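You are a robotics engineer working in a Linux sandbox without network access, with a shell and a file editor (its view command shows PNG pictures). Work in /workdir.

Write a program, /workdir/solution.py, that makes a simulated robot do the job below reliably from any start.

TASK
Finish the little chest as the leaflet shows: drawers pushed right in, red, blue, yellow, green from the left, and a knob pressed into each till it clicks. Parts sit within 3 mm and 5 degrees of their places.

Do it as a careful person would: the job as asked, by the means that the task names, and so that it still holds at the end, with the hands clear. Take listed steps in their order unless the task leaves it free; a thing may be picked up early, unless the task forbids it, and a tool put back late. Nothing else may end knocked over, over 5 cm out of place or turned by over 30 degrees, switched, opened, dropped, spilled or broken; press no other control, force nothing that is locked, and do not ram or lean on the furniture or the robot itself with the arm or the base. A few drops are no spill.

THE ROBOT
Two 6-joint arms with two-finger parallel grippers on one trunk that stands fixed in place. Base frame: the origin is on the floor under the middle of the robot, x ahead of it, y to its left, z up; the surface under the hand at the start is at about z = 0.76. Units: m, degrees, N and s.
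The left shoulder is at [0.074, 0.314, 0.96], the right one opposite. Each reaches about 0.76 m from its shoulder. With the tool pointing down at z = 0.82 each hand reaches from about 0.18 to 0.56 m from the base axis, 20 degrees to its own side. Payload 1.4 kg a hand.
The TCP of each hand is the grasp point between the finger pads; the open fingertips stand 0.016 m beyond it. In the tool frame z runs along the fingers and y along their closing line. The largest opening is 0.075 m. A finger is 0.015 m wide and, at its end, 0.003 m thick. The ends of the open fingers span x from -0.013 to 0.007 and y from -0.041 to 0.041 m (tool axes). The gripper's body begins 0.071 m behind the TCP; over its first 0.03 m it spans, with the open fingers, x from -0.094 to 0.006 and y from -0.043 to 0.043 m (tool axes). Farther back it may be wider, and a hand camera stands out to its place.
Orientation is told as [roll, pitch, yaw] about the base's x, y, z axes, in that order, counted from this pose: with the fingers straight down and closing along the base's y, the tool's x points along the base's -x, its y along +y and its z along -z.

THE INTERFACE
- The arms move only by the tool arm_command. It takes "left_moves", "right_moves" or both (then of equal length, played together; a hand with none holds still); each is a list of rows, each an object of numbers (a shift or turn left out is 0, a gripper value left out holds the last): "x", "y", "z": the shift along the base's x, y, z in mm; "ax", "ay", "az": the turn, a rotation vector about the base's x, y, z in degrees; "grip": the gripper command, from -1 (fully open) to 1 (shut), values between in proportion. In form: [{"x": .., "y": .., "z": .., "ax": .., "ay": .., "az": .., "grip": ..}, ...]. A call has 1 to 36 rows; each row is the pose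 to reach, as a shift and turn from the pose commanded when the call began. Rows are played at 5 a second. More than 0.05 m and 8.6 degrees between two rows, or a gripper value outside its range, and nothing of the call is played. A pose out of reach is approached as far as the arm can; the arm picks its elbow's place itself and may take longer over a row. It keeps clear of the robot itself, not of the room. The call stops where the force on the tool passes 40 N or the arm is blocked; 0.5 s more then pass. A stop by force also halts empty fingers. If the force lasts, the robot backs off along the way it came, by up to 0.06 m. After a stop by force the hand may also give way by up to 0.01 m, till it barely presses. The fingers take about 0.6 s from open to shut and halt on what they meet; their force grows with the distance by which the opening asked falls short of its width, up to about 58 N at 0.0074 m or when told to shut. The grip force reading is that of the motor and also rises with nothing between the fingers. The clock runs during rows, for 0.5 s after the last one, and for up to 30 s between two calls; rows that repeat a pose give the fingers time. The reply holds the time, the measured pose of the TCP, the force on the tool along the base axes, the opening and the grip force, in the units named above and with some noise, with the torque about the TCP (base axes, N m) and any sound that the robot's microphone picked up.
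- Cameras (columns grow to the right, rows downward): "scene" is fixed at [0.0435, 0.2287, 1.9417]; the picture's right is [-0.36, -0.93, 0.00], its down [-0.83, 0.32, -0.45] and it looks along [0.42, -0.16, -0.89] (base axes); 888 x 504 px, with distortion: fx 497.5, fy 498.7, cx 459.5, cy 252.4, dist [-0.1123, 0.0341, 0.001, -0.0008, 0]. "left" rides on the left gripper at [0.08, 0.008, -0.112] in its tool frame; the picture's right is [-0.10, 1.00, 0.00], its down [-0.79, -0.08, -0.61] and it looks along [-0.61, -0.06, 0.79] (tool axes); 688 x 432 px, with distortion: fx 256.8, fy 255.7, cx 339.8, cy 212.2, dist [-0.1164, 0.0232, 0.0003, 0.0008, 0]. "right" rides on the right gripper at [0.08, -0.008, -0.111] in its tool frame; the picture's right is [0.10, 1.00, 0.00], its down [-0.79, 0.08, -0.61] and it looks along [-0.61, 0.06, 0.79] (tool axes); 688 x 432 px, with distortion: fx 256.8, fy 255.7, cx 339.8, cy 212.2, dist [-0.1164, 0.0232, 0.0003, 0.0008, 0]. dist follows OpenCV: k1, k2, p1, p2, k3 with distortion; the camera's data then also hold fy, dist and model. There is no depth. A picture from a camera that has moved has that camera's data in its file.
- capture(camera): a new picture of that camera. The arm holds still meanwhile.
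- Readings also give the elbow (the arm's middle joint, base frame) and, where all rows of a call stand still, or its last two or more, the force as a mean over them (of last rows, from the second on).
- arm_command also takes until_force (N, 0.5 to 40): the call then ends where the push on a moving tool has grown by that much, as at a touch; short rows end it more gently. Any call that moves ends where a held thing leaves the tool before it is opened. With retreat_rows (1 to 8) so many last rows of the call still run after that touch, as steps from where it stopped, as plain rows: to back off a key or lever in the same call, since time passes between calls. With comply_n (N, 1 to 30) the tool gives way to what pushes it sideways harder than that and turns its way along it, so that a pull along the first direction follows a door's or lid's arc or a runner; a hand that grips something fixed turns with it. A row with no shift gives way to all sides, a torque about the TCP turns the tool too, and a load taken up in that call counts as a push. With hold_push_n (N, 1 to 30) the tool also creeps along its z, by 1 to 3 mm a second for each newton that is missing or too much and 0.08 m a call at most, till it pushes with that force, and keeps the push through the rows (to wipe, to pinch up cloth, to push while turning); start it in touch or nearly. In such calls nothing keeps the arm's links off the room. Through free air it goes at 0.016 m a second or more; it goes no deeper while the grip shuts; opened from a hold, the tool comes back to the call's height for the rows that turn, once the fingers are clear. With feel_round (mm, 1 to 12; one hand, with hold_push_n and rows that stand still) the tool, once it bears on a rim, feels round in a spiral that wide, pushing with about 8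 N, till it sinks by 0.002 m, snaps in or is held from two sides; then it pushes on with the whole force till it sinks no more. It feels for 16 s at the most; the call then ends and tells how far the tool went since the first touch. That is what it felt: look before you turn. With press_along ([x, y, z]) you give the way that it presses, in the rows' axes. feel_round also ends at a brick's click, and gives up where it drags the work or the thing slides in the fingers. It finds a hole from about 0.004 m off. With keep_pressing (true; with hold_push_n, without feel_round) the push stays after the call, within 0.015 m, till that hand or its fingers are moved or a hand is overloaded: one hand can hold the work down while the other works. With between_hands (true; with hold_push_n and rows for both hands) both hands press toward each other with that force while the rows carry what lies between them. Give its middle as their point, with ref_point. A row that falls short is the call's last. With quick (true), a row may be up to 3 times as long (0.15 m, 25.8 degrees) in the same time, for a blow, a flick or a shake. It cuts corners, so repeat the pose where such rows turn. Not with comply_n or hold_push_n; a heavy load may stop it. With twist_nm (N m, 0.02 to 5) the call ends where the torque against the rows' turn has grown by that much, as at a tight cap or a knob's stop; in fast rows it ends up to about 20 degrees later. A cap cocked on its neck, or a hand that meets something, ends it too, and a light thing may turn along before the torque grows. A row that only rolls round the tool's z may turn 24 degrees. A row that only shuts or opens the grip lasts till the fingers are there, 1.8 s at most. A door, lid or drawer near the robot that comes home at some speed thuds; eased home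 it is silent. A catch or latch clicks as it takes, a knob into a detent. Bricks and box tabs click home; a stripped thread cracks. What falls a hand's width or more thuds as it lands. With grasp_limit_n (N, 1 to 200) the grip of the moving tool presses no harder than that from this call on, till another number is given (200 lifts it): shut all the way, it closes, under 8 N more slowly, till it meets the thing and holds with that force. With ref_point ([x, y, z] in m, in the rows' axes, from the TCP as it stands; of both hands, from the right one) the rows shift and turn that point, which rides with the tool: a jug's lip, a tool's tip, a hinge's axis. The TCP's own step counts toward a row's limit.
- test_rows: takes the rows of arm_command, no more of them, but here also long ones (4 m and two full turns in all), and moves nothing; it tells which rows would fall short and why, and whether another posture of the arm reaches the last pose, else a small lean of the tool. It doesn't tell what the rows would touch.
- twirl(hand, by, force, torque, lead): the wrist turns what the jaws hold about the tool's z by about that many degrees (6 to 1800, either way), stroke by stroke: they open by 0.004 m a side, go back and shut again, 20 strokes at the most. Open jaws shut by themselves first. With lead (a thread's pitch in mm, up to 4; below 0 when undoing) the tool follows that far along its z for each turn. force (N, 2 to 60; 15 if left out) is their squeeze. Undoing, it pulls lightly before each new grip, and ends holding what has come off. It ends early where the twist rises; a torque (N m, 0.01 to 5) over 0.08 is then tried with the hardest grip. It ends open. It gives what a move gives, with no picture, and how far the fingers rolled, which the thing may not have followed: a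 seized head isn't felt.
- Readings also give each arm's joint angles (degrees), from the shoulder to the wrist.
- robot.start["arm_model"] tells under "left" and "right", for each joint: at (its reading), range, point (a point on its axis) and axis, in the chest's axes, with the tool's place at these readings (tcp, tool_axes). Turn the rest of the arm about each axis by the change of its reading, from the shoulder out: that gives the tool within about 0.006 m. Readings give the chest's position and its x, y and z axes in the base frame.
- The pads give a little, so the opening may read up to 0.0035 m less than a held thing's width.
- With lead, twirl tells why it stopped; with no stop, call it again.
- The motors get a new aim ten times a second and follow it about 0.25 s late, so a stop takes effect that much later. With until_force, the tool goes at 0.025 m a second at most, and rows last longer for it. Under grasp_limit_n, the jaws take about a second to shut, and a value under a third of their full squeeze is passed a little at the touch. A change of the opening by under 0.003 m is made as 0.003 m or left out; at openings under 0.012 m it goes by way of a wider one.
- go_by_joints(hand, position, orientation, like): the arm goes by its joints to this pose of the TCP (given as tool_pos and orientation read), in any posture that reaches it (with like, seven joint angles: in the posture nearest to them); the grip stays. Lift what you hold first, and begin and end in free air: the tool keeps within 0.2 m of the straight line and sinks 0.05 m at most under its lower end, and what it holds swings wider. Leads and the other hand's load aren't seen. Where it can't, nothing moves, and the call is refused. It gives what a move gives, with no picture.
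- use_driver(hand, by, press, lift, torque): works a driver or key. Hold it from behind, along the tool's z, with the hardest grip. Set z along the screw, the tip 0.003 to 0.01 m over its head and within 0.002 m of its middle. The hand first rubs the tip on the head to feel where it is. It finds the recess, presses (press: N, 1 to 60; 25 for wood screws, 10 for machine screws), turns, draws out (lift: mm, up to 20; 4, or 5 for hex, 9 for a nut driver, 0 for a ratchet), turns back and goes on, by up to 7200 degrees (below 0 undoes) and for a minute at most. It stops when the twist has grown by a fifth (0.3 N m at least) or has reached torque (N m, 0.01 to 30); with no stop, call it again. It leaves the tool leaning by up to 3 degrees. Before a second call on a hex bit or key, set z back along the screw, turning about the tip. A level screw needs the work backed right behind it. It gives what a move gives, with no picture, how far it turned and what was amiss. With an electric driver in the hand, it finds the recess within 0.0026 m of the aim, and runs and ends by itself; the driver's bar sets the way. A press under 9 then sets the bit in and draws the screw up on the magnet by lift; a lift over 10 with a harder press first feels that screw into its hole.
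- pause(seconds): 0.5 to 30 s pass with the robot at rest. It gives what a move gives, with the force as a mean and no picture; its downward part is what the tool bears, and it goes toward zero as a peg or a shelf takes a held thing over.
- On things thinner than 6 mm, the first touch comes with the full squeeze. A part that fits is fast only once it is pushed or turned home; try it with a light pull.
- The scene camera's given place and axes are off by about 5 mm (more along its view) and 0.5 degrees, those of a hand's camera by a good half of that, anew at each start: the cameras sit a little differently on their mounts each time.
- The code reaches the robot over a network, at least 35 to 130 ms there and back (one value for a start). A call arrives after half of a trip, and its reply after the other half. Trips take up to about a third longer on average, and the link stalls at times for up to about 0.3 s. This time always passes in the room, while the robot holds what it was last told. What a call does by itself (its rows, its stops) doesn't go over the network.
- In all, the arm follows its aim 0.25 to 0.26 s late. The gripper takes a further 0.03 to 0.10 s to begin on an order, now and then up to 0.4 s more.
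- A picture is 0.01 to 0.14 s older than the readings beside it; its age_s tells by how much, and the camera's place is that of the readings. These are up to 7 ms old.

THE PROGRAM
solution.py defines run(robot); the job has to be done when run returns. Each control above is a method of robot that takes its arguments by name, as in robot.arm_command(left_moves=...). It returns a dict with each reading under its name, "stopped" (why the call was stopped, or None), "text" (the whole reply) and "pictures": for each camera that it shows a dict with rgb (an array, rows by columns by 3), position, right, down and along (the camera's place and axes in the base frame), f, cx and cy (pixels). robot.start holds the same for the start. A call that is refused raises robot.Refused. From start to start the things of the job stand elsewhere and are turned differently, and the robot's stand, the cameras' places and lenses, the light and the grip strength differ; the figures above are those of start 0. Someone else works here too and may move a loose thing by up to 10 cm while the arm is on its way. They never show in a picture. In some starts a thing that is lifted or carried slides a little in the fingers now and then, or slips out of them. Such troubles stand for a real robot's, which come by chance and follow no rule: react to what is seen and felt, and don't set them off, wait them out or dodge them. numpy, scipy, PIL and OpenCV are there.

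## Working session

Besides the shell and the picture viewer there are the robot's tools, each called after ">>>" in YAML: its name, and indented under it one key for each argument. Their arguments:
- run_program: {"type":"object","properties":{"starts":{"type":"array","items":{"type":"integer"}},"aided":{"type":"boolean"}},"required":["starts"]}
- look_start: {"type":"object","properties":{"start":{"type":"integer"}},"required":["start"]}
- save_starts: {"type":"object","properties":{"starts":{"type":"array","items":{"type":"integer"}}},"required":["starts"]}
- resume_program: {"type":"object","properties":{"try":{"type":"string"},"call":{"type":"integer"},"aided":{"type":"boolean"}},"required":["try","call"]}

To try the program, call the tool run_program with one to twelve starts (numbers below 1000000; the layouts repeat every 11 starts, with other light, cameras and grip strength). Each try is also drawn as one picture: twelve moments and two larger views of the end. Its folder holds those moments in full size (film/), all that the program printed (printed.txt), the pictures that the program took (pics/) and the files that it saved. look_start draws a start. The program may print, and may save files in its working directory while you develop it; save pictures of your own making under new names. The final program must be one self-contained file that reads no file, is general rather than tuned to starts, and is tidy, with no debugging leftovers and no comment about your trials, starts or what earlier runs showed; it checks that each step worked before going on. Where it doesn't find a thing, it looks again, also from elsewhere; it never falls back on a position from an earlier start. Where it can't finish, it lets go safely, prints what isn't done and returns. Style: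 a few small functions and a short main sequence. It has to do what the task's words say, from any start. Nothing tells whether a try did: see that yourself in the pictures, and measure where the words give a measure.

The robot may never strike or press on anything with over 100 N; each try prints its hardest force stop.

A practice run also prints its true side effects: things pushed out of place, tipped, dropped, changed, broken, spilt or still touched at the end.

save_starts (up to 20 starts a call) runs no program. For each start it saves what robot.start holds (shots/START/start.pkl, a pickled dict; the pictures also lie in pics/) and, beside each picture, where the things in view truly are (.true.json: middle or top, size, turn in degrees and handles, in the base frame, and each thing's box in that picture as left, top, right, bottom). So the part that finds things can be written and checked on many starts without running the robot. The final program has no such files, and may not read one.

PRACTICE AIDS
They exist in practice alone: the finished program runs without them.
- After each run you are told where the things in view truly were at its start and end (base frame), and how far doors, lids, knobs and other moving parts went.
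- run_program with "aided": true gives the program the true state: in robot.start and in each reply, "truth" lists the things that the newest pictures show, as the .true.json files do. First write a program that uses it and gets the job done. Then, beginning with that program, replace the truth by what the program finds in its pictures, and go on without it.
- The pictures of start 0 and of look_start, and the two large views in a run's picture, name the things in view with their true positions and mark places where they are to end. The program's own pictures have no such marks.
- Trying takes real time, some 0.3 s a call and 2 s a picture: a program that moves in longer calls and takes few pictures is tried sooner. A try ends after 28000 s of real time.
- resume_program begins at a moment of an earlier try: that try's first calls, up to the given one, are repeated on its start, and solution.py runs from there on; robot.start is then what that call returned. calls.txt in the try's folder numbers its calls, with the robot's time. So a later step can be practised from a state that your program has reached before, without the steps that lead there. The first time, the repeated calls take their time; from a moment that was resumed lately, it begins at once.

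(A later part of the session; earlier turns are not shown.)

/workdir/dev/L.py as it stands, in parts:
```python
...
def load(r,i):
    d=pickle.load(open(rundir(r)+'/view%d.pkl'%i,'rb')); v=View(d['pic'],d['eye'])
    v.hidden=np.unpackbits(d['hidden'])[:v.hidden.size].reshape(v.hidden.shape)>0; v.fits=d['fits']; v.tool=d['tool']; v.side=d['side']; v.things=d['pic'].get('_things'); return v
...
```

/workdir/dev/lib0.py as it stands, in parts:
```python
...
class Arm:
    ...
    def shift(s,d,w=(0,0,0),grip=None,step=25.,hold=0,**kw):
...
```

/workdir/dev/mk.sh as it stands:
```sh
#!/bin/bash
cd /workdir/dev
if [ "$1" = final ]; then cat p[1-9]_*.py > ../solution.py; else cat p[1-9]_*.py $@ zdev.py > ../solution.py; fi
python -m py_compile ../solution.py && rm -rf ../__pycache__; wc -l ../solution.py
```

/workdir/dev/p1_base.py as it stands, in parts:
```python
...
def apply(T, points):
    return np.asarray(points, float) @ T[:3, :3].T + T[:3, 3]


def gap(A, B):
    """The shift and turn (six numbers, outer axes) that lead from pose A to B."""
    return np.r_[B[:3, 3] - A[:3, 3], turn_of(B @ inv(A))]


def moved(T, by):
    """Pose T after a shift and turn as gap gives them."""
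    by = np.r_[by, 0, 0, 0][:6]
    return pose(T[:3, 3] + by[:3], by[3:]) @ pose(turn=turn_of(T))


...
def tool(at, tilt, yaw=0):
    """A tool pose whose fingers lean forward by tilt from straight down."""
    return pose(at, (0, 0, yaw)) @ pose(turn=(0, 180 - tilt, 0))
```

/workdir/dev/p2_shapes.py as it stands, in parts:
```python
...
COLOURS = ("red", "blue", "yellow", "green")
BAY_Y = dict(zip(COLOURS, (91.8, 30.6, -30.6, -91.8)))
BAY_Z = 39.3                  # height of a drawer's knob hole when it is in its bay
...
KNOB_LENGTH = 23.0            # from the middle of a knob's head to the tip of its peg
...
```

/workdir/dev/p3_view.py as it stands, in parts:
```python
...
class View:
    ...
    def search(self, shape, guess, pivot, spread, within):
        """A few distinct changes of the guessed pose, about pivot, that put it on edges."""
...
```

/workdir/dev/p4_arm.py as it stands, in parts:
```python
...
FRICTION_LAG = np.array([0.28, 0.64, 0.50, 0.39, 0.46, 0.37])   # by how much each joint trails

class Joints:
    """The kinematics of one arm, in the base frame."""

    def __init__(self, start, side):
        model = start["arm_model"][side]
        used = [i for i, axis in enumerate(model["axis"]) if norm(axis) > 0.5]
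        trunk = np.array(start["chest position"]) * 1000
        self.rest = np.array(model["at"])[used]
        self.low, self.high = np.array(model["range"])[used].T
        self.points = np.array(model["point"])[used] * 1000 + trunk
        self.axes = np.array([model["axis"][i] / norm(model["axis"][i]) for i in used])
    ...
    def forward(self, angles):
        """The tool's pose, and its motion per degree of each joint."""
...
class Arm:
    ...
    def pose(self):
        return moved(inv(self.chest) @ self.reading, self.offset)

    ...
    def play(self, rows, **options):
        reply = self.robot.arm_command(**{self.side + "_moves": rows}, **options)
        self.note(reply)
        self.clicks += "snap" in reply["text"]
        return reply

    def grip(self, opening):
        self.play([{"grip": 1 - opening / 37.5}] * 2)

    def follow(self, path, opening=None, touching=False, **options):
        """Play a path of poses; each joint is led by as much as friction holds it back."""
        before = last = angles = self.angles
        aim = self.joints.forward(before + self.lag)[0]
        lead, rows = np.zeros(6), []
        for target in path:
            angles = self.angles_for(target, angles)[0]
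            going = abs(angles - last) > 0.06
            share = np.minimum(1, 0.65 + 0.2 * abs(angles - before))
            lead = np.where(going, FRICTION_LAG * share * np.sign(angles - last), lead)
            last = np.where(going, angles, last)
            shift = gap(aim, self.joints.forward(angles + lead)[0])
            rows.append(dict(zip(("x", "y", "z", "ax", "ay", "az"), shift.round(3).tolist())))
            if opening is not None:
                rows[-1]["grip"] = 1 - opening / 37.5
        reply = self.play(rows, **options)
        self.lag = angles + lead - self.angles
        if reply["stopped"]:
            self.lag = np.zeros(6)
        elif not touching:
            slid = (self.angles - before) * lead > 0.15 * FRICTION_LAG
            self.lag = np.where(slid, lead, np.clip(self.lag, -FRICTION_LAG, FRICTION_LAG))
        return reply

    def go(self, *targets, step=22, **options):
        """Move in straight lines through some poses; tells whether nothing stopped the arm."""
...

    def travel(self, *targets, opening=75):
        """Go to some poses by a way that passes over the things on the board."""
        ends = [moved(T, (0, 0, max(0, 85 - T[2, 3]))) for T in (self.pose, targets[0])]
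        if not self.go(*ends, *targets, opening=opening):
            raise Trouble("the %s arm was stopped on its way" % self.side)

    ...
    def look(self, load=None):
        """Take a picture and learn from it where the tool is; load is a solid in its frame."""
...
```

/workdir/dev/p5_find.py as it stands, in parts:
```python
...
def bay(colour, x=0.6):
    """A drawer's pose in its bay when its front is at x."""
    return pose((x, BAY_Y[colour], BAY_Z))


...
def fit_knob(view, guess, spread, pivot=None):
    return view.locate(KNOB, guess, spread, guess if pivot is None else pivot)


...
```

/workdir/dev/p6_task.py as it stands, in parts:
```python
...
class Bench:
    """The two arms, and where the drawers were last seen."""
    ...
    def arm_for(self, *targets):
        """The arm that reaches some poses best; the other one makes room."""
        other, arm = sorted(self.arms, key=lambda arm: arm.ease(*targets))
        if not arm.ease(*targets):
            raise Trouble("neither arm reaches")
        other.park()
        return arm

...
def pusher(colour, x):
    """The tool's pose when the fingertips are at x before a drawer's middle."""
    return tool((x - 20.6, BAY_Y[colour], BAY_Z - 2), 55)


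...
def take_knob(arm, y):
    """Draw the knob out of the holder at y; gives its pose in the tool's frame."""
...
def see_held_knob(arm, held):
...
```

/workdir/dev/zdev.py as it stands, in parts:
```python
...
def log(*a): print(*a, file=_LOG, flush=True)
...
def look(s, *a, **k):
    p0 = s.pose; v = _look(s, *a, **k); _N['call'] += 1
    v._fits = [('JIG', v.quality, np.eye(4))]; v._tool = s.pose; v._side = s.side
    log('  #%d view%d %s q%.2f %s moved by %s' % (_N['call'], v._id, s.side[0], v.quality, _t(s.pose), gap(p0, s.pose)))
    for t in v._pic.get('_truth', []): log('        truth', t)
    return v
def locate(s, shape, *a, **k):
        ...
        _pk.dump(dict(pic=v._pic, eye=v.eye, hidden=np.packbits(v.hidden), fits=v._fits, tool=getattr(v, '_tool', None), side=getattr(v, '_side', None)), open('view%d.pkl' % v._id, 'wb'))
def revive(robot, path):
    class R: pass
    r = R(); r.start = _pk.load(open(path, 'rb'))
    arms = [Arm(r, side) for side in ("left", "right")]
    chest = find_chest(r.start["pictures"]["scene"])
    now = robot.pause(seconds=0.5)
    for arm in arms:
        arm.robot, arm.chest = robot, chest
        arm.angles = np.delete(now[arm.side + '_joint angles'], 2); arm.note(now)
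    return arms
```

```bash
cd /workdir; python - <<'E'
import json
d=json.load(open('shots/0/pics/000_scene.true.json'))
for k,v in d.items():
    if k!='things': print(k,v)
for t in d['things']: print(t)
E
grep -n "mount_knob" runs/011_start*/log.txt | cut -c1-150; grep -n -B3 "> mount_knob (Bench, red" runs/011_start*/log.txt | cut -c1-200; tail -5 runs/011_start5/calls.txt | cut -c1-200
```

```text
time_s 0.0
{'name': 'red drawer', 'centre': [0.418, -0.12, 0.821], 'size': [0.054, 0.042, 0.066], 'yaw': -90.0, 'tilt': 90, 'foot_top_z': [0.8, 0.842], 'box': [526, 274, 559, 312]}
{'name': 'blue drawer', 'centre': [0.418, -0.205, 0.821], 'size': [0.054, 0.042, 0.066], 'yaw': -90.0, 'tilt': 90, 'foot_top_z': [0.8, 0.842], 'box': [556, 263, 590, 300]}
{'name': 'yellow drawer', 'centre': [0.418, 0.28, 0.821], 'size': [0.054, 0.042, 0.066], 'yaw': -90.0, 'tilt': 90, 'foot_top_z': [0.8, 0.842], 'box': [369, 331, 401, 369]}
{'name': 'green drawer', 'centre': [0.418, 0.365, 0.821], 'size': [0.054, 0.042, 0.066], 'yaw': -90.0, 'tilt': 90, 'foot_top_z': [0.8, 0.842], 'box': [333, 344, 367, 382]}
{'name': 'drawer knob', 'centre': [0.518, 0.355, 0.832], 'size': [0.02, 0.02, 0.03], 'yaw': -90.0, 'tilt': 90, 'foot_top_z': [0.821, 0.842], 'box': [338, 317, 347, 328]}
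{'name': 'drawer knob', 'centre': [0.518, 0.29, 0.832], 'size': [0.02, 0.02, 0.03], 'yaw': -90.0, 'tilt': 90, 'foot_top_z': [0.821, 0.842], 'box': [364, 308, 373, 319]}
{'name': 'drawer knob', 'centre': [0.518, -0.13, 0.832], 'size': [0.02, 0.02, 0.03], 'yaw': -90.0, 'tilt': 90, 'foot_top_z': [0.821, 0.842], 'box': [526, 251, 534, 262]}
{'name': 'drawer knob', 'centre': [0.518, -0.195, 0.832], 'size': [0.02, 0.02, 0.03], 'yaw': -90.0, 'tilt': 90, 'foot_top_z': [0.821, 0.842], 'box': [549, 243, 557, 252]}
{'name': 'drying box knob', 'centre': [0.644, -0.304, 0.84], 'handles': [[0.64, -0.304, 0.84]], 'moves': 'turns', 'axis': [1.0, 0.0, 0.0], 'pivot': [0.66, -0.304, 0.84], 'now': -35.0, 'shut_open': [-35.0, 35.0], 'box': [563, 187, 575, 199]}
{'name': 'drying box plug', 'centre': [0.57, -0.498, 0.92], 'size': [0.036, 0.04, 0.043], 'yaw': -180.0, 'tilt': 90, 'foot_top_z': [0.9, 0.94], 'box': [644, 167, 660, 180]}
{'name': 'drying box cord', 'centre': [0.622, -0.44, 0.791], 'corners': [[0.72, -0.351, 0.8], [0.72, -0.351, 0.8], [0.563, -0.484, 0.798], [0.567, -0.487, 0.848]], 'top_z': 0.89, 'box': [579, 187, 596, 194]}
{'name': 'paint cup', 'centre': [0.57, 0.55, 0.79], 'size': [0.064, 0.062, 0.06], 'yaw': -90.0, 'tilt': 0, 'foot_top_z': [0.76, 0.82], 'box': [246, 318, 278, 348]}
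{'name': 'drying box door', 'centre': [0.651, -0.126, 0.887], 'handles': [[0.61, -0.236, 0.887]], 'moves': 'turns', 'axis': [0.0, 0.0, -1.0], 'pivot': [0.646, 0.018, 0.776], 'now': 0.0, 'shut_open': [0.0, 110.0], 'box': [453, 158, 561, 242]}
{'name': '34 mm flat brush', 'centre': [0.328, 0.852, 0.774], 'size': [0.222, 0.034, 0.012], 'yaw': -155.0, 'tilt': 0, 'foot_top_z': [0.768, 0.78], 'box': [129, 435, 187, 518]}
{'name': 'glue bowl', 'centre': [0.57, 0.665, 0.78], 'size': [0.09, 0.088, 0.041], 'yaw': -90.0, 'tilt': 0, 'foot_top_z': [0.76, 0.801], 'box': [198, 330, 236, 368]}
{'name': 'mixing cup', 'centre': [0.582, 0.458, 0.795], 'size': [0.068, 0.066, 0.07], 'yaw': -90.0, 'tilt': 0, 'foot_top_z': [0.76, 0.83], 'box': [280, 298, 313, 333]}
runs/011_start0/log.txt:250:> mount_knob (Bench, red, 210)
runs/011_start0/log.txt:330:> mount_knob (Bench, blue, 275)
runs/011_start0/log.txt:474:> mount_knob (Bench, yellow, -275)
runs/011_start0/log.txt:536:> mount_knob (Bench, green, -210)
runs/011_start1/log.txt:491:> mount_knob (Bench, red, 210)
runs/011_start1/log.txt:579:> mount_knob (Bench, blue, 275)
runs/011_start1/log.txt:645:> mount_knob (Bench, yellow, -275)
runs/011_start1/log.txt:1065:! mount_knob the knob does not find the yellow drawer's hole
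runs/011_start1/log.txt:1071:    mount_knob(bench, colour, y)
runs/011_start1/log.txt:1076:  File "solution.py", line 814, in mount_knob
runs/011_start3/log.txt:261:> mount_knob (Bench, red, 210)
runs/011_start3/log.txt:333:> mount_knob (Bench, blue, 275)
runs/011_start3/log.txt:516:> mount_knob (Bench, yellow, -275)
runs/011_start3/log.txt:746:> mount_knob (Bench, green, -210)
runs/011_start5/log.txt:666:> mount_knob (Bench, red, 210)
runs/011_start5/log.txt:742:> mount_knob (Bench, blue, 275)
runs/011_start5/log.txt:898:> mount_knob (Bench, yellow, -275)
runs/011_start5/log.txt:1036:> mount_knob (Bench, green, -210)
runs/011_start5/log.txt:1496:! mount_knob the knob does not find the green drawer's hole
runs/011_start5/log.txt:1502:    mount_knob(bench, colour, y)
runs/011_start5/log.txt:1507:  File "solution.py", line 814, in mount_knob
runs/011_start0/log.txt-247-  #98 view32 r q0.83 [ -69.8  -91.1   70.7 |  0.7 -39.5   0.1] moved by [-0.2 -0.   0.9  0.5  0.3  0.5]
runs/011_start0/log.txt-248-    = fit_front (0.65, [   1.5  -92.1   39.4 |  0.0  -0.0  -0.0])
runs/011_start0/log.txt-249-< push_drawer [   1.5  -92.1   39.4 |  0.0  -0.0  -0.0]
runs/011_start0/log.txt:250:> mount_knob (Bench, red, 210)
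--
runs/011_start1/log.txt-488-  #184 view67 r q0.87 [ -70.3  -91.4   68.3 |  0.2 -39.6  -0.1] moved by [ 1.2  0.5 -1.2 -0.1  0.2  0.2]
runs/011_start1/log.txt-489-    = fit_front (0.70, [   0.5  -91.6   39.2 | -0.0  -0.0   0.0])
runs/011_start1/log.txt-490-< push_drawer [   0.5  -91.6   39.2 | -0.0  -0.0   0.0]
runs/011_start1/log.txt:491:> mount_knob (Bench, red, 210)
--
runs/011_start3/log.txt-258-  #103 view33 r q0.80 [ -69.1  -91.6   72.8 |  0.9 -39.6  -0.1] moved by [0.1 1.1 0.2 0.4 0.5 0.8]
runs/011_start3/log.txt-259-    = fit_front (0.68, [   1.1  -92.1   39.4 |  0.0  -0.0  -0.0])
runs/011_start3/log.txt-260-< push_drawer [   1.1  -92.1   39.4 |  0.0  -0.0  -0.0]
runs/011_start3/log.txt:261:> mount_knob (Bench, red, 210)
--
runs/011_start5/log.txt-663-  #243 view92 r q0.87 [ -67.9  -88.1   72.1 |  1.0 -40.5   0.0] moved by [ 0.1  2.3 -0.5  0.1  0.2  0.5]
runs/011_start5/log.txt-664-    = fit_front (0.76, [   0.8  -91.2   39.3 | -0.0  -0.0   0.0])
runs/011_start5/log.txt-665-< push_drawer [   0.8  -91.2   39.3 | -0.0  -0.0   0.0]
runs/011_start5/log.txt:666:> mount_knob (Bench, red, 210)
541 683.7 s capture
542 685.5 s arm_command
543 685.6 s capture
544 687.4 s arm_command
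545 688.5 s arm_command
```

```bash
cd /workdir/dev; python - <<'E'
s=open('zdev.py').read()
s=s.replace("""    for t in v._pic.get('_truth', []): log('        truth', t)
""","""    things = v._pic.get('_things') or []
    if isinstance(things, dict): things = things.get('things', [])
    seen = set()
    for t in things:
        if t['name'] == 'drawer knob' or (t['name'].endswith(' drawer')):
            c = np.array(t['centre']) * 1000 - (_TRUE[0] if _TRUE else s.chest[:3, 3])
            if norm((c - s.pose[:3, 3]) * (0.5, 1, 1)) < 45 and tuple(c) not in seen: seen.add(tuple(c)); log('        truth', t['name'], c, 'yaw', t['yaw'] + 90, 'tilt', t['tilt'])
""")
s=s.replace("_Q = []","_Q = []; _TRUE = []")
s=s.replace("""def revive(robot, path):""","""def true_origin(n):
    x = 508.9 if n % 11 in (1, 5, 6) else 458.9
    y = {0: 80, 2: 80, 8: 30, 3: -70, 4: -120, 5: -120}.get(n % 11, -20)
    _TRUE[:] = [np.array([x, y, 800.])]
def rebench(robot, path):
    b = Bench.__new__(Bench); b.robot, b.drawers = robot, {}; b.arms = revive(robot, path); return b
def revive(robot, path):""")
open('zdev.py','w').write(s)
s=open('p4_arm.py').read()
s=s.replace('''    def travel(self''','''    def shift(self, *steps):
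        """Play steps of the command itself, each a shift and turn from where it now stands."""
        axes = np.kron(np.eye(2), self.chest[:3, :3])
        return self.play([dict(zip(ROW, (axes @ np.r_[step, 0, 0, 0][:6]).round(3).tolist())) for step in steps])

    def nudge(self, by):
        """Move by a little, with a run-up along x: friction and play then act the same each time."""
        J = np.kron(np.eye(2), self.chest[:3, :3].T) @ self.joints.forward(self.angles)[1]
        rates = np.linalg.solve(J, [1, 0, 0, 0, 0, 0])
        back = J @ (np.sign(rates) * np.maximum(12 * abs(rates), 2 * FRICTION_LAG + 0.6))
        self.shift(*[by - back * share for share in (0.7, 1, 1, 0.7, 0.4, 0.15, 0)])
        self.lag = FRICTION_LAG * np.sign(rates)

    def travel(self''')
s=s.replace('''dict(zip(("x", "y", "z", "ax", "ay", "az"), shift''','''dict(zip(ROW, shift''')
s=s.replace('''

class Joints:''','''ROW = ("x", "y", "z", "ax", "ay", "az")


class Joints:''',1)
open('p4_arm.py','w').write(s)
E
sed -n 1,10p p4_arm.py
cat > x2.py <<'E'


def run(robot):
    n = int(_re.search(r'start(\d+)', _pk.os.getcwd() if hasattr(_pk,'os') else __import__('os').getcwd()).group(1)) if 0 else START
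    true_origin(n)
    bench = rebench(robot, '/workdir/runs/011_start%d/start.pkl' % n)
    for arm in bench.arms:
        if abs(arm.pose[1, 3]) < 200: arm.look(); arm.look()
    for colour, y in zip(COLOURS, (210, 275, -275, -210)):
        arm = bench.arm_for(tool((40, y, 36), 50), pusher(colour, 0))
        held = take_knob(arm, y)
        held = inv(tool((0, 0, 0), 50)) @ pose(apply(tool((0, 0, 0), 50), held[:3, 3]))
        lane = [pose((-52, y, BAY_Z - 8)) @ inv(held) for y in ((arm.pose @ held)[1, 3], BAY_Y[colour])]
        arm.go(*lane); held = see_held_knob(arm, held)
        hole = bay(colour)
        arm.go(moved(hole, (-KNOB_LENGTH - 9, 0, 0)) @ inv(held))
        arm.nudge(np.zeros(6))
        for i in range(5):
            tip = see_held_knob(arm, held) @ pose((KNOB_LENGTH, 0, 0))
            goal = moved(hole, (-5, 0, 0))
            log('TIP', gap(goal, arm.pose @ tip), 'centre', apply(arm.pose @ tip, (-15, 0, 0)))
            if i < 4: arm.nudge(gap(arm.pose, goal @ inv(tip)) * (i != 2))
        for k in range(3):
            arm.shift((2, 0, 0), (4, 0, 0), (5, 0, 0))
            tip = see_held_knob(arm, held) @ pose((KNOB_LENGTH, 0, 0))
            log('PUSH', gap(hole, arm.pose @ tip), 'centre', apply(arm.pose @ tip, (-15, 0, 0)))
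        if (arm.pose @ tip)[0, 3] > 3:
            for k in range(6):
                if 'snap' in arm.shift((2, 0, 0), (4, 0, 0))['text']: break
            arm.shift((-6, 0, 0), (-4 * k - 6, 0, 0))
        arm.grip(38)
        arm.go(moved(arm.pose, (-35, 0, 0)))
        log('END', fit_knob(arm.look(), bay(colour, -14.2), (2, 1, 1, 0.1, 0.1, 0.1)))
E
sed -i 's/^    n = int.*/    n = 5/' x2.py; ./mk.sh x2.py
```

```text
# ---------------------------------------------------------------------- arms

FRICTION_LAG = np.array([0.28, 0.64, 0.50, 0.39, 0.46, 0.37])   # by how much each joint trails
ROW = ("x", "y", "z", "ax", "ay", "az")


class Joints:
    """The kinematics of one arm, in the base frame."""

964 ../solution.py
```

>>> resume_program:
  try: "011_start5"
  call: 243
  aided: true

```text
start 5: the program ran to its end; ended at 552 s after 144 calls; force stops 0; side effects: none; picture: runs/012_start5/film.png
truly, at the start (base frame, m): red drawer middle [0.468, -0.32, 0.821], turned -90.0 degrees; blue drawer middle [0.468, -0.405, 0.821], turned -90.0 degrees; yellow drawer middle [0.468, 0.08, 0.821], turned -90.0 degrees; green drawer middle [0.468, 0.165, 0.821], turned -90.0 degrees; drawer knob middle [0.568, 0.155, 0.832], turned -90.0 degrees; drawer knob middle [0.568, 0.09, 0.832], turned -90.0 degrees; drawer knob middle [0.568, -0.33, 0.832], turned -90.0 degrees; drawer knob middle [0.568, -0.395, 0.832], turned -90.0 degrees; paint cup middle [0.62, 0.35, 0.79], turned -90.0 degrees; mixing cup middle [0.632, 0.258, 0.795], turned -90.0 degrees; glue bowl middle [0.62, 0.465, 0.78], turned -90.0 degrees; drying box plug middle [0.62, -0.698, 0.92], turned -180.0 degrees; bead bowl middle [0.75, 0.24, 0.783], turned -90.0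 degrees; 34 mm flat brush middle [0.378, 0.652, 0.774], turned -155.0 degrees; bead jar lid middle [0.77, 0.36, 0.847], turned -90.0 degrees; bead jar middle [0.77, 0.36, 0.805], turned -90.0 degrees
truly, at the end (base frame, m): red drawer middle [0.543, -0.028, 0.839], turned -90.0 degrees; blue drawer middle [0.543, -0.09, 0.839], turned -90.0 degrees; yellow drawer middle [0.543, -0.15, 0.839], turned -90.0 degrees; green drawer middle [0.543, -0.211, 0.839], turned -90.0 degrees; drawer knob middle [0.455, -0.088, 0.808], turned -110.0 degrees; drawer knob middle [0.496, -0.031, 0.808], turned -98.0 degrees; drawer knob middle [0.498, -0.194, 0.808], turned -21.0 degrees; drawer knob middle [0.503, -0.15, 0.839], turned -90.0 degrees; chest work board middle [0.505, -0.12, 0.805], turned -90.0 degrees; small chest middle [0.546, -0.12, 0.834], turned -90.0 degrees; paint cup middle [0.62, 0.35, 0.79], turned -90.0 degrees; drying box door middle [0.701, -0.326, 0.887], turned to 0.0 degrees (shut 0.0, open 110.0); mixing cup middle [0.632, 0.258, 0.795], turned -90.0 degrees; glue bowl middle [0.62, 0.465, 0.78], turned -90.0 degrees; bead jar lid middle [0.77, 0.36, 0.847], turned -90.0 degrees; drying box knob middle [0.694, -0.504, 0.84], turned to -35.0 degrees (shut -35.0, open 35.0)
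truly, parts that move: drying box knob turns from -35 (shut) to 35 (open) degrees: -35 at the start, -35 to -35 on the way, -35 at the end; drying box door turns from 0 (shut) to 110 (open) degrees: 0 at the start, 0 to 0 on the way, 0 at the end
```

```bash
cd /workdir; grep -v "miss\|fit_knob" runs/012_start5/log.txt | cut -c1-150 | grep -v " moved by\| n[0-9]* \[" | head -150
```

```text
    = find_chest [ 518.0 -112.3  800.1 |  0.0   0.0   0.2]
> take_knob (left, 210)
        truth drawer knob [ 59.1 209.   32. ] yaw 5.0 tilt 90
        truth drawer knob [ 59.1 209.   32. ] yaw 5.0 tilt 90
        truth drawer knob [ 59.1 209.   32. ] yaw 5.0 tilt 90
        truth drawer knob [ 59.1 209.   32. ] yaw 5.0 tilt 90
        truth drawer knob [ 59.1 209.   32. ] yaw 5.0 tilt 90
        truth drawer knob [ 59.1 209.   32. ] yaw 5.0 tilt 90
        truth drawer knob [ 59.1 210.   33. ] yaw -1.0 tilt 88
    = see_held_knob [  -6.0    0.1   10.2 | -0.5 -130.3  -0.2]
< take_knob [  -6.0    0.1   10.2 | -2.0 -126.5   0.5]
        truth drawer knob [-39.9  95.   35. ] yaw 0.0 tilt 90
    = see_held_knob [  -6.0    0.1   10.1 |  0.0 -130.0  -0.0]
        truth red drawer [34.1 92.  39. ] yaw 0.0 tilt 90
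        truth drawer knob [-26.9  90.   39. ] yaw -1.0 tilt 88
    = see_held_knob [  -6.0    0.0   10.2 |  0.0 -130.0  -0.0]
TIP [-6.6 -2.2 -0.1 -0.2  0.4 -0.2] centre [-26.   89.6  39.3]
        truth red drawer [34.1 92.  39. ] yaw 0.0 tilt 90
        truth drawer knob [-19.9  93.   39. ] yaw 0.0 tilt 89
    = see_held_knob [  -6.0    0.1   10.2 |  0.0 -130.0  -0.0]
TIP [-0.1  1.1  0.5  0.3  0.  -0. ] centre [-19.5  92.9  39.8]
        truth red drawer [34.1 92.  39. ] yaw 0.0 tilt 90
        truth drawer knob [-19.9  92.   37. ] yaw 0.0 tilt 89
    = see_held_knob [  -6.0    0.1   10.2 |  0.0 -130.0  -0.0]
TIP [-0.   0.2 -1.6 -0.2  0.2  0.1] centre [-19.4  92.   37.8]
        truth red drawer [34.1 92.  39. ] yaw 0.0 tilt 90
        truth drawer knob [-21.9  94.   35. ] yaw 0.0 tilt 89
    = see_held_knob [  -6.0    0.1   10.2 |  0.0 -130.0  -0.0]
TIP [-1.5  1.5 -3.4  0.   0.1  0. ] centre [-20.9  93.3  36. ]
        truth red drawer [34.1 92.  39. ] yaw 0.0 tilt 90
        truth drawer knob [-16.9  91.   41. ] yaw 0.0 tilt 89
    = see_held_knob [  -6.0    0.1   10.1 |  0.0 -130.0  -0.0]
TIP [ 2.6 -1.2  2.8 -0.3 -0.  -0.1] centre [-16.8  90.6  42.1]
        truth red drawer [34.1 92.  39. ] yaw 0.0 tilt 90
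        truth drawer knob [-13.9  90.   40. ] yaw 0.0 tilt 89
    = see_held_knob [  -6.0    0.0   10.2 |  0.0 -130.0  -0.0]
PUSH [ 1.4 -2.3  1.3 -0.3  0.1 -0.1] centre [-13.   89.5  40.6]
        truth red drawer [34.1 92.  39. ] yaw 0.0 tilt 90
        truth drawer knob [-13.9  90.   39. ] yaw -1.0 tilt 88
    = see_held_knob [  -6.0    0.0   10.3 |  0.0 -130.0  -0.0]
PUSH [ 1.5 -2.7  0.4  0.3  0.9 -0.6] centre [-12.9  89.3  40. ]
        truth red drawer [34.1 92.  39. ] yaw 0.0 tilt 90
        truth drawer knob [-13.9  89.   39. ] yaw -2.0 tilt 87
    = see_held_knob [  -6.0    0.0   10.2 |  0.0 -130.0  -0.0]
PUSH [ 1.4 -3.1 -0.4  0.8  1.4 -0.9] centre [-13.   89.   39.3]
        truth red drawer [34.1 92.  39. ] yaw 0.0 tilt 90
        truth drawer knob [-12.9  89.    8. ] yaw -8.0 tilt 68
END (np.float64(0.07558284122064275), array([[  1. ,   0. ,  -0. , -14.2],
       [ -0. ,   1. ,  -0. ,  92.2],
       [  0. ,   0. ,   1. ,  39.3],
       [  0. ,   0. ,   0. ,   1. ]]))
> take_knob (left, 275)
        truth drawer knob [ 59.1 274.   32. ] yaw 6.0 tilt 90
        truth drawer knob [ 59.1 274.   32. ] yaw 6.0 tilt 90
        truth drawer knob [ 59.1 276.   32. ] yaw -3.0 tilt 88
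    = see_held_knob [  -2.4    0.1   10.2 |  0.1 -130.3   0.4]
< take_knob [  -2.4    0.1   10.2 |  2.4 -127.5  -0.8]
        truth drawer knob [-38.9  37.   33. ] yaw -2.0 tilt 90
    = see_held_knob [  -2.4    0.1   10.3 |  0.0 -130.0  -0.0]
        truth blue drawer [34.1 31.  39. ] yaw 0.0 tilt 90
        truth drawer knob [-26.9  29.   37. ] yaw -2.0 tilt 88
    = see_held_knob [  -2.4    0.1   10.4 |  0.0 -130.0  -0.0]
TIP [-6.5 -2.1 -2.3 -0.5 -0.   0.2] centre [-25.9  28.5  37. ]
        truth blue drawer [34.1 31.  39. ] yaw 0.0 tilt 90
        truth drawer knob [-19.9  31.   38. ] yaw -2.0 tilt 88
    = see_held_knob [  -2.4    0.1   10.4 |  0.0 -130.0  -0.0]
TIP [ 0.2  0.1 -0.4 -0.   0.3 -0. ] centre [-19.2  30.7  39. ]
        truth blue drawer [34.1 31.  39. ] yaw 0.0 tilt 90
        truth drawer knob [-19.9  30.   40. ] yaw -2.0 tilt 89
    = see_held_knob [  -2.4    0.1   10.4 |  0.0 -130.0  -0.0]
TIP [ 0.4 -0.9  1.7  0.1 -0.4  0.2] centre [-19.   29.6  40.9]
        truth blue drawer [34.1 31.  39. ] yaw 0.0 tilt 90
        truth drawer knob [-20.9  31.   39. ] yaw -2.0 tilt 88
    = see_held_knob [  -2.4    0.1   10.4 |  0.0 -130.0  -0.0]
TIP [-0.8 -0.  -0.1  0.  -0.   0.1] centre [-20.2  30.5  39.2]
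        truth blue drawer [34.1 31.  39. ] yaw 0.0 tilt 90
        truth drawer knob [-19.9  30.   40. ] yaw -2.0 tilt 89
    = see_held_knob [  -2.4    0.1   10.4 |  0.0 -130.0  -0.0]
TIP [ 0.6 -0.8  1.7  0.1 -0.2 -0.2] centre [-18.8  29.9  41. ]
        truth blue drawer [34.1 31.  39. ] yaw 0.0 tilt 90
        truth drawer knob [-14.9  31.   40. ] yaw -2.0 tilt 89
    = see_held_knob [  -2.4    0.1   10.4 |  0.0 -130.0  -0.0]
PUSH [ 0.  -0.   1.7  0.1 -0.2 -0.2] centre [-14.4  30.6  41. ]
        truth blue drawer [34.1 31.  39. ] yaw 1.0 tilt 90
        truth drawer knob [-10.9  30.   40. ] yaw -2.0 tilt 88
    = see_held_knob [  -2.4    0.1   10.3 |  0.0 -130.0  -0.0]
PUSH [ 4.3 -0.7  1.   0.2 -0.1 -0.3] centre [-10.1  30.   40.2]
        truth blue drawer [34.1 31.  39. ] yaw 0.0 tilt 90
        truth drawer knob [-6.9 31.  39. ] yaw -3.0 tilt 88
    = see_held_knob [  -2.4    0.0   10.4 |  0.0 -130.0  -0.0]
PUSH [ 8.3 -0.2  0.   0.4  0.2 -0.4] centre [-6.1 30.5 39.3]
        truth drawer knob [-53.9  32.    8. ] yaw -20.0 tilt 68
END (np.float64(0.13417388586429083), array([[  1. ,   0. ,   0. , -14.1],
       [ -0. ,   1. ,  -0. ,  30.7],
       [ -0. ,   0. ,   1. ,  39.2],
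       [  0. ,   0. ,   0. ,   1. ]]))
> take_knob (right, -275)
        truth drawer knob [  59.1 -276.    32. ] yaw 6.0 tilt 90
        truth drawer knob [  59.1 -276.    32. ] yaw 6.0 tilt 90
        truth drawer knob [  59.1 -275.    32. ] yaw 0.0 tilt 89
    = see_held_knob [  -3.8   -0.1   10.3 |  0.2 -130.1   0.3]
< take_knob [  -3.8   -0.1   10.3 |  1.1 -129.6  -0.1]
        truth drawer knob [-44.9 -34.   33. ] yaw 0.0 tilt 90
    = see_held_knob [  -3.9   -0.1   10.2 | -0.0 -130.0   0.0]
        truth yellow drawer [ 34.1 -30.   39. ] yaw 0.0 tilt 90
        truth drawer knob [-25.9 -27.   40. ] yaw 0.0 tilt 89
    = see_held_knob [  -3.8   -0.1   10.4 | -0.0 -130.0   0.0]
TIP [-4.9  3.7  0.7  0.4  0.3  0.3] centre [-24.3 -27.   40.1]
        truth yellow drawer [ 34.1 -30.   39. ] yaw 0.0 tilt 90
        truth drawer knob [-20.9 -31.   38. ] yaw -1.0 tilt 89
    = see_held_knob [  -3.8   -0.1   10.4 | -0.0 -130.0   0.0]
TIP [-0.1 -0.2 -0.3  0.  -0.  -0.3] centre [-19.5 -30.7  39. ]
        truth yellow drawer [ 34.1 -30.   39. ] yaw 0.0 tilt 90
        truth drawer knob [-20.9 -32.   38. ] yaw 0.0 tilt 89
    = see_held_knob [  -3.8   -0.1   10.4 | -0.0 -130.0   0.0]
TIP [-0.2 -0.7 -1.1 -0.1 -0.1  0.1] centre [-19.6 -31.4  38.2]
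        truth yellow drawer [ 34.1 -30.   39. ] yaw 0.0 tilt 90
        truth drawer knob [-20.9 -31.   38. ] yaw 0.0 tilt 89
    = see_held_knob [  -3.8   -0.1   10.4 | -0.0 -130.0   0.0]
TIP [ 0.2 -0.1 -0.4 -0.2 -0.1  0.2] centre [-19.2 -30.7  38.9]
        truth yellow drawer [ 34.1 -30.   39. ] yaw 0.0 tilt 90
        truth drawer knob [-21.9 -31.   38. ] yaw -1.0 tilt 89
    = see_held_knob [  -3.8   -0.1   10.4 | -0.0 -130.0   0.0]
TIP [-1.6 -0.6 -0.7 -0.1  0.2 -0.1] centre [-21.  -31.2  38.7]
        truth yellow drawer [ 34.1 -30.   39. ] yaw 0.0 tilt 90
        truth drawer knob [-15.9 -30.   40. ] yaw -1.0 tilt 89
    = see_held_knob [  -3.9   -0.1   10.4 | -0.0 -130.0   0.0]
PUSH [ 0.   0.7  1.1  0.1 -0.1 -0.2] centre [-14.4 -29.8  40.4]
        truth yellow drawer [ 34.1 -30.   39. ] yaw 0.0 tilt 90
        truth drawer knob [-10.9 -31.   40. ] yaw -1.0 tilt 89
    = see_held_knob [  -3.8   -0.1   10.4 | -0.0 -130.0   0.0]
PUSH [ 5.1  0.1  0.8  0.2 -0.1 -0.1] centre [ -9.3 -30.4  40.1]
        truth yellow drawer [ 34.1 -30.   39. ] yaw 0.0 tilt 90
        truth drawer knob [ -6.9 -30.   39. ] yaw -1.0 tilt 89
    = see_held_knob [  -3.8   -0.1   10.3 | -0.0 -130.0   0.0]
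PUSH [ 8.7  0.5 -0.   0.1  0.1 -0.1] centre [ -5.7 -30.1  39.3]
        truth drawer knob [ -5.9 -30.   39. ] yaw 0.0 tilt 90
END (np.float64(0.9830462501751772), array([[  1. ,   0. ,  -0. , -15.1],
       [ -0. ,   1. ,  -0. , -30.3],
       [  0. ,   0. ,   1. ,  39.7],
       [  0. ,   0. ,   0. ,   1. ]]))
> take_knob (right, -210)
        truth drawer knob [  59.1 -211.    32. ] yaw 6.0 tilt 90
        truth drawer knob [  59.1 -211.    32. ] yaw 6.0 tilt 90
        truth drawer knob [  59.1 -211.    32. ] yaw 6.0 tilt 90
        truth drawer knob [  59.1 -211.    32. ] yaw 6.0 tilt 90
        truth drawer knob [  59.1 -210.    33. ] yaw -1.0 tilt 88
    = see_held_knob [  -3.5   -0.0   10.4 | -0.2 -130.1   0.5]
< take_knob [  -3.5   -0.0   10.4 |  0.4 -127.5   0.1]
        truth drawer knob [-44.9 -95.   35. ] yaw 0.0 tilt 89
```

```bash
cd /workdir; grep -n "PUSH\|END" runs/012_start5/log.txt | cut -c1-60 | tr '\n' ';'; echo; awk '/PUSH/{c++} c>=6 && c<7' runs/012_start5/log.txt | head -20 | cut -c1-170; echo ...;  awk '/PUSH/{c++} c>=9 && c<10' runs/012_start5/log.txt | head -12 | cut -c1-170; echo ...; tail -75 runs/012_start5/log.txt | grep -v "fit_knob\|see_held\|green dr"| cut -c1-150
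```

```text
89:PUSH [ 1.4 -2.3  1.3 -0.3  0.1 -0.1] centre [-13.   89.5 ;96:PUSH [ 1.5 -2.7  0.4  0.3  0.9 -0.6] centre [-12.9  89.3 ;103:PUSH [ 1.4 -3.1 -0.4  0.8  1.4 -0.9] centre [-13.   89. ;111:END (np.float64(0.07558284122064275), array([[  1. ,   0;182:PUSH [ 0.  -0.   1.7  0.1 -0.2 -0.2] centre [-14.4  30.6;189:PUSH [ 4.3 -0.7  1.   0.2 -0.1 -0.3] centre [-10.1  30. ;196:PUSH [ 8.3 -0.2  0.   0.4  0.2 -0.4] centre [-6.1 30.5 3;210:END (np.float64(0.13417388586429083), array([[  1. ,   0;283:PUSH [ 0.   0.7  1.1  0.1 -0.1 -0.2] centre [-14.4 -29.8;290:PUSH [ 5.1  0.1  0.8  0.2 -0.1 -0.1] centre [ -9.3 -30.4;297:PUSH [ 8.7  0.5 -0.   0.1  0.1 -0.1] centre [ -5.7 -30.1;308:END (np.float64(0.9830462501751772), array([[  1. ,   0.;387:PUSH [-0.4 -0.4 -0.5 -0.1  0.3  0.2] centre [-14.8 -92.2;394:PUSH [ 1.7 -0.4 -2.7 -0.2  0.8  0.3] centre [-12.7 -92.3;401:PUSH [ 1.6 -0.3 -5.3 -0.5  1.8  0.5] centre [-12.8 -92.2;407:END (np.float64(0.10933706089743539), array([[  1. ,  -0;
PUSH [ 8.3 -0.2  0.   0.4  0.2 -0.4] centre [-6.1 30.5 39.3]
  #67 t457 l n2 [ -23.0   30.7   44.4 |  1.6 -49.3  -1.9] w18.5 F[-4.8  4.2  1.2]   
  #68 t458 l n2 [ -22.7   30.9   44.4 |  2.6 -48.9  -2.9] w18.5 F[-7.1  4.6  1.9]   
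  #69 t459 l n2 [ -22.4   31.0   44.5 |  3.3 -48.5  -3.7] w18.5 F[-8.5  4.3  2.8]   
  #70 t460 l n2 [ -22.1   31.5   44.4 |  4.2 -47.8  -4.7] w18.5 F[-11.6   6.9   2.6]   
  #71 t461 l n2 [ -21.8   31.4   44.6 |  5.0 -47.5  -5.2] w18.5 F[-10.    5.1   2.9]   
  #72 t462 l n2 [ -21.1   31.6   44.6 |  5.6 -47.1  -5.9] w18.5 F[-11.1   5.1   4.4]   
  #73 t463 l n2 [ -23.1   29.7   44.7 |  1.7 -49.6  -1.9] w18.5 F[ 0.4 -4.   2.4]   
  #74 t464 l n2 [ -23.8   29.1   42.8 |  1.2 -49.7  -1.4] w38.5 F[-0.6 -0.7  0.5]   
  #75 t465 l n3 [ -58.2   29.4   42.9 |  0.2 -50.2  -0.6] w38.5 F[ 0.7 -1.1  0.1]   
      miss [ 0.6  0.2  0.1 -0.6 -0.5  0. ]
  #76 view34 l q0.84 [ -55.8   32.2   42.4 |  0.4 -50.3  -0.3] moved by [ 2.4  2.8 -0.4  0.1 -0.   0.4]
        truth drawer knob [-53.9  32.    8. ] yaw -20.0 tilt 68
    = fit_knob (0.13, [ -14.1   30.7   39.2 |  0.0   0.0  -0.0])
END (np.float64(0.13417388586429083), array([[  1. ,   0. ,   0. , -14.1],
       [ -0. ,   1. ,  -0. ,  30.7],
       [ -0. ,   0. ,   1. ,  39.2],
       [  0. ,   0. ,   0. ,   1. ]]))
  #77 t472 l n27 [ -89.5  449.9  142.0 | -0.1 -20.0   0.7] w75.0 F[-2.6  0.9 -0.5]   
      miss [ 0.5 -0.1  2.  -0.1  0.   0.7]
...
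PUSH [ 8.7  0.5 -0.   0.1  0.1 -0.1] centre [ -5.7 -30.1  39.3]
  #104 t506 r n2 [ -23.7  -30.3   43.1 | -0.6 -49.4   0.4] w18.3 F[-6.2 -0.6  3.6]   
  #105 t507 r n2 [ -23.1  -30.7   43.4 | -1.5 -48.5   1.5] w18.3 F[-9.9 -1.9  4.5]   
  #106 t508 r n2 [ -22.7  -30.6   43.5 | -1.8 -48.3   2.0] w18.3 F[-9.9 -1.4  6. ]   heard: snap
  #107 t509 r n2 [ -22.9  -30.4   43.6 | -1.2 -49.3   1.3] w18.3 F[-1.7  0.8  3.6]   
  #108 t510 r n2 [ -23.0  -29.9   43.7 | -1.2 -49.3   1.5] w38.4 F[ 0.4 -0.6  0.6]   
  #109 t511 r n3 [ -59.8  -30.8   42.5 | -0.7 -50.0   0.4] w38.4 F[ 1.5  1.  -0.4]   
      miss [-1.7 -0.9 -1.2  0.3 -0.7 -0.8]
  #110 view47 r q0.85 [ -58.5  -33.1   42.1 | -0.7 -50.0   0.2] moved by [ 1.2 -2.3 -0.4  0.   0.  -0.1]
        truth drawer knob [ -5.9 -30.   39. ] yaw 0.0 tilt 90
    = fit_knob (0.98, [ -15.1  -30.3   39.7 |  0.0  -0.0  -0.0])
END (np.float64(0.9830462501751772), array([[  1. ,   0. ,  -0. , -15.1],
...
< take_knob [  -3.5   -0.0   10.4 |  0.4 -127.5   0.1]
  #122 t528 r n12 [ -62.2  -91.7   37.6 | -0.4 -50.5   0.0] w18.6 F[-1.7 -1.9  0.8]   
      miss [-0.   0.1  2.4 -0.2 -0.5 -0.3]
  #123 view53 r q0.86 [ -62.0  -94.7   39.2 | -0.3 -51.1  -0.0] moved by [ 0.2 -3.   1.5  0.  -0.6 -0. ]
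        truth drawer knob [-44.9 -95.   35. ] yaw 0.0 tilt 89
  #124 t530 r n3 [ -41.0  -92.8   42.2 |  0.3 -50.2  -0.0] w18.6 F[-3.8  0.1  0.4]   
      miss [ 0.6 -1.1 -0.8  0.2 -0.2  0.2]
  #125 t532 r n7 [ -39.4  -90.6   42.9 |  0.6 -50.2  -0.1] w18.6 F[-2.3  0.   0.8]   
  #126 view54 r q0.82 [ -39.8  -87.8   42.7 |  0.8 -50.3   0.0] moved by [-0.4  2.8 -0.2  0.1 -0.1  0.3]
        truth drawer knob [-21.9 -88.   38. ] yaw 0.0 tilt 88
TIP [-2.2  4.2 -0.3  0.5 -0.3  0.7] centre [-21.6 -87.7  39. ]
  #127 t535 r n7 [ -37.1  -93.7   42.2 | -0.3 -49.6   0.3] w18.6 F[-1.8  0.2  0. ]   
  #128 view55 r q0.83 [ -37.0  -93.3   41.9 | -0.2 -49.5   0.3] moved by [ 0.1  0.4 -0.4  0.1  0.1 -0. ]
        truth drawer knob [-19.9 -94.   37. ] yaw -1.0 tilt 88
TIP [ 0.6 -1.6 -1.6 -0.2  0.5  0.1] centre [-18.8 -93.4  37.8]
  #129 t538 r n7 [ -40.3  -91.8   41.4 | -0.5 -50.0   0.0] w18.6 F[-3.7  0.6  0.5]   
  #130 view56 r q0.83 [ -40.3  -91.4   41.4 | -0.4 -50.0   0.0] moved by [ 0.   0.4 -0.   0.1 -0.   0.1]
        truth drawer knob [-22.9 -92.   37. ] yaw -1.0 tilt 88
TIP [-2.5 -0.  -1.9 -0.3 -0.  -0.3] centre [-21.9 -91.7  37.4]
  #131 t540 r n7 [ -40.2  -90.8   43.6 |  0.0 -50.3  -0.3] w18.6 F[-2.2  0.4  0.7]   
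  #132 view57 r q0.83 [ -39.9  -90.4   43.4 |  0.1 -50.3  -0.3] moved by [ 0.3  0.4 -0.2  0.1 -0.  -0. ]
        truth drawer knob [-22.9 -91.   39. ] yaw -1.0 tilt 89
TIP [-2.2  1.2  0.4  0.1 -0.3 -0.3] centre [-21.6 -90.6  39.6]
  #133 t543 r n7 [ -37.7  -92.8   43.5 | -0.3 -49.9   0.3] w18.6 F[-1.6  0.8  1.6]   
  #134 view58 r q0.80 [ -37.7  -92.7   43.3 | -0.2 -49.8   0.3] moved by [ 0.   0.  -0.2  0.1  0.2  0. ]
        truth drawer knob [-19.9 -93.   39. ] yaw -1.0 tilt 88
TIP [-0.  -1.  -0.1 -0.1  0.2  0.2] centre [-19.4 -92.8  39.3]
  #135 t545 r n3 [ -33.2  -92.5   42.7 | -0.2 -49.7   0.3] w18.6 F[-2.7  0.   0.8]   
  #136 view59 r q0.81 [ -33.1  -92.1   42.9 | -0.1 -49.7   0.3] moved by [0.1 0.3 0.2 0.1 0.  0.1]
        truth drawer knob [-15.9 -93.   38. ] yaw -1.0 tilt 88
PUSH [-0.4 -0.4 -0.5 -0.1  0.3  0.2] centre [-14.8 -92.2  38.9]
  #137 t547 r n3 [ -31.1  -92.8   41.3 | -0.4 -49.2   0.5] w18.6 F[-3.4 -1.5 -0.5]   
  #138 view60 r q0.81 [ -30.9  -92.2   40.9 | -0.3 -49.2   0.5] moved by [ 0.2  0.6 -0.3  0.1 -0.   0. ]
        truth drawer knob [-13.9 -93.   36. ] yaw -1.0 tilt 87
PUSH [ 1.7 -0.4 -2.7 -0.2  0.8  0.3] centre [-12.7 -92.3  36.8]
  #139 t549 r n3 [ -30.9  -93.1   38.6 | -0.9 -48.2   1.1] w18.6 F[-5.6 -0.2  0.8]   
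  #140 view61 r q0.81 [ -31.0  -92.2   38.9 | -0.8 -48.2   1.0] moved by [-0.1  1.   0.3  0.1 -0.1  0.1]
        truth drawer knob [-13.9 -93.   34. ] yaw -1.0 tilt 86
PUSH [ 1.6 -0.3 -5.3 -0.5  1.8  0.5] centre [-12.8 -92.2  34.4]
  #141 t551 r n2 [ -32.3  -92.3   38.1 | -1.0 -47.9   1.2] w37.7 F[-0.9 -0.5 -0.7]   
  #142 t552 r n3 [ -57.8  -92.7   42.2 | -0.8 -49.7   0.5] w37.7 F[ 2.1  0.  -0.6]   
      miss [ 9.5 -0.4  4.1  0.2 -1.8 -0.5]
  #143 view62 r q0.84 [ -57.0  -95.1   42.1 | -0.7 -49.5   0.3] moved by [ 0.9 -2.4 -0.2  0.1  0.2 -0.2]
END (np.float64(0.10933706089743539), array([[  1. ,  -0. ,   0. , -13.9],
       [  0. ,   1. ,   0. , -92.2],
       [ -0. ,  -0. ,   1. ,  39.7],
       [  0. ,   0. ,   0. ,   1. ]]))
cpu 39.802897058
```

```bash
cd /workdir/dev; head -3 ../runs/012_start5/calls.txt; tail -2 ../runs/012_start5/calls.txt; python - <<'E'
s=open('p4_arm.py').read()
a=s.index("    def nudge"); b=s.index("    def travel")
s=s[:a]+'''    def yielding(self):
        """By how much the command has to lead the tool for it to press with 1 N along x."""
        J = np.kron(np.eye(2), self.chest[:3, :3].T) @ self.joints.forward(self.angles)[1]
        return J @ (J[0] / STIFFNESS)

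'''+s[b:]
s=s.replace('ROW = (','STIFFNESS = np.array([80, 80, 80, 10, 10, 10]) * 0.305           # of the joints, in N mm per square degree\nROW = (')
open('p4_arm.py','w').write(s)
E
cat > x2.py <<'E'


def run(robot):
    n = 5
    true_origin(n)
    bench = rebench(robot, '/workdir/runs/011_start%d/start.pkl' % n)
    for arm in bench.arms:
        if abs(arm.pose[1, 3]) < 200: arm.look(); arm.look()
    for colour, y in list(zip(COLOURS, (210, 275, -275, -210)))[1::2]:
        arm = bench.arm_for(tool((40, y, 36), 50), pusher(colour, 0))
        held = take_knob(arm, y)
        held = inv(tool((0, 0, 0), 50)) @ pose(apply(tool((0, 0, 0), 50), held[:3, 3]))
        lane = [pose((-52, y, BAY_Z - 8)) @ inv(held) for y in ((arm.pose @ held)[1, 3], BAY_Y[colour])]
        arm.go(*lane); held = see_held_knob(arm, held)
        hole = bay(colour); tip = held @ pose((KNOB_LENGTH, 0, 0))
        def where(tag):
            T = see_held_knob(arm, held) @ pose((KNOB_LENGTH, 0, 0))
            log(tag, gap(hole, arm.pose @ T), 't%.1f' % arm._r['clock']); return (arm.pose @ T)[0, 3]
        log('yield', arm.yielding())
        for method in ('own', 'feel'):
          for dy, dz in ((3, 1), (0, 4), (-3, 1), (0, -2), (2.5, 3.5), (-2.5, -1.5)):
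            arm.go(moved(hole, (-14, dy, dz)) @ inv(tip)); arm.go(moved(hole, (-2, dy, dz)) @ inv(tip))
            x = where('FROM ' + method)
            if method == 'own':
                base = np.r_[2 - x, 0, 0, 0, 0, 0] + 3 * arm.yielding()
                rows = [base * k for k in (0.4, 0.8, 1)]
                rows += [base + np.r_[0, (3 + i / 5) * np.cos(i * 0.9), (3 + i / 5) * np.sin(i * 0.9), 0, 0, 0] for i in range(30)] + [base + (3, 0, 0, 0, 0, 0)]
                arm.shift(*rows); arm.lag = rows[-1] * 0
            else:
                arm.play([{}] * 2, hold_push_n=4, feel_round=5, press_along=[1, 0, 0])
            where('DONE ' + method)
            if arm.clicks: break
            arm.shift((-5, 0, 0), (-12, 0, 0), (-20, 0, 0)); arm.lag = np.zeros(6)
        arm.clicks = 0
        arm.grip(38)
        arm.go(moved(arm.pose, (-35, 0, 0)))
E
./mk.sh x2.py
```

```text
1 7.5 s arm_command
2 8.9 s arm_command
3 11.7 s arm_command
386 552.2 s arm_command
387 552.2 s capture
965 ../solution.py
```

>>> resume_program:
  try: "011_start5"
  call: 243
  aided: true

```text
start 5: the program ran to its end; ended at 605 s after 114 calls; force stops 0; side effects: none; picture: runs/013_start5/film.png
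truly, at the start (base frame, m): red drawer middle [0.468, -0.32, 0.821], turned -90.0 degrees; blue drawer middle [0.468, -0.405, 0.821], turned -90.0 degrees; yellow drawer middle [0.468, 0.08, 0.821], turned -90.0 degrees; green drawer middle [0.468, 0.165, 0.821], turned -90.0 degrees; drawer knob middle [0.568, 0.155, 0.832], turned -90.0 degrees; drawer knob middle [0.568, 0.09, 0.832], turned -90.0 degrees; drawer knob middle [0.568, -0.33, 0.832], turned -90.0 degrees; drawer knob middle [0.568, -0.395, 0.832], turned -90.0 degrees; paint cup middle [0.62, 0.35, 0.79], turned -90.0 degrees; mixing cup middle [0.632, 0.258, 0.795], turned -90.0 degrees; glue bowl middle [0.62, 0.465, 0.78], turned -90.0 degrees; drying box plug middle [0.62, -0.698, 0.92], turned -180.0 degrees; bead bowl middle [0.75, 0.24, 0.783], turned -90.0 degrees; 34 mm flat brush middle [0.378, 0.652, 0.774], turned -155.0 degrees; bead jar lid middle [0.77, 0.36, 0.847], turned -90.0 degrees; bead jar middle [0.77, 0.36, 0.805], turned -90.0 degrees
truly, at the end (base frame, m): red drawer middle [0.528, -0.029, 0.841], turned -88.0 degrees; blue drawer middle [0.531, -0.09, 0.841], turned -89.0 degrees; yellow drawer middle [0.532, -0.151, 0.841], turned -88.0 degrees; green drawer middle [0.535, -0.213, 0.841], turned -87.0 degrees; drawer knob middle [0.491, -0.091, 0.843], turned -90.0 degrees; drawer knob middle [0.567, 0.088, 0.831], turned -83.0 degrees; drawer knob middle [0.495, -0.215, 0.843], turned -88.0 degrees; drawer knob middle [0.574, -0.396, 0.831], turned -83.0 degrees; chest work board middle [0.508, -0.121, 0.805], turned -89.0 degrees; small chest middle [0.535, -0.121, 0.835], turned -88.0 degrees; paint cup middle [0.62, 0.35, 0.79], turned -90.0 degrees;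 mixing cup middle [0.632, 0.258, 0.795], turned -90.0 degrees; drying box door middle [0.701, -0.326, 0.887], turned to 0.0 degrees (shut 0.0, open 110.0); glue bowl middle [0.62, 0.465, 0.78], turned -90.0 degrees; bead jar lid middle [0.77, 0.36, 0.847], turned -90.0 degrees; drying box knob middle [0.694, -0.504, 0.84], turned to -35.0 degrees (shut -35.0, open 35.0)
truly, parts that move: drying box door turns from 0 (shut) to 110 (open) degrees: 0 at the start, 0 to 0 on the way, 0 at the end; drying box knob turns from -35 (shut) to 35 (open) degrees: -35 at the start, -35 to -35 on the way, -35 at the end
```

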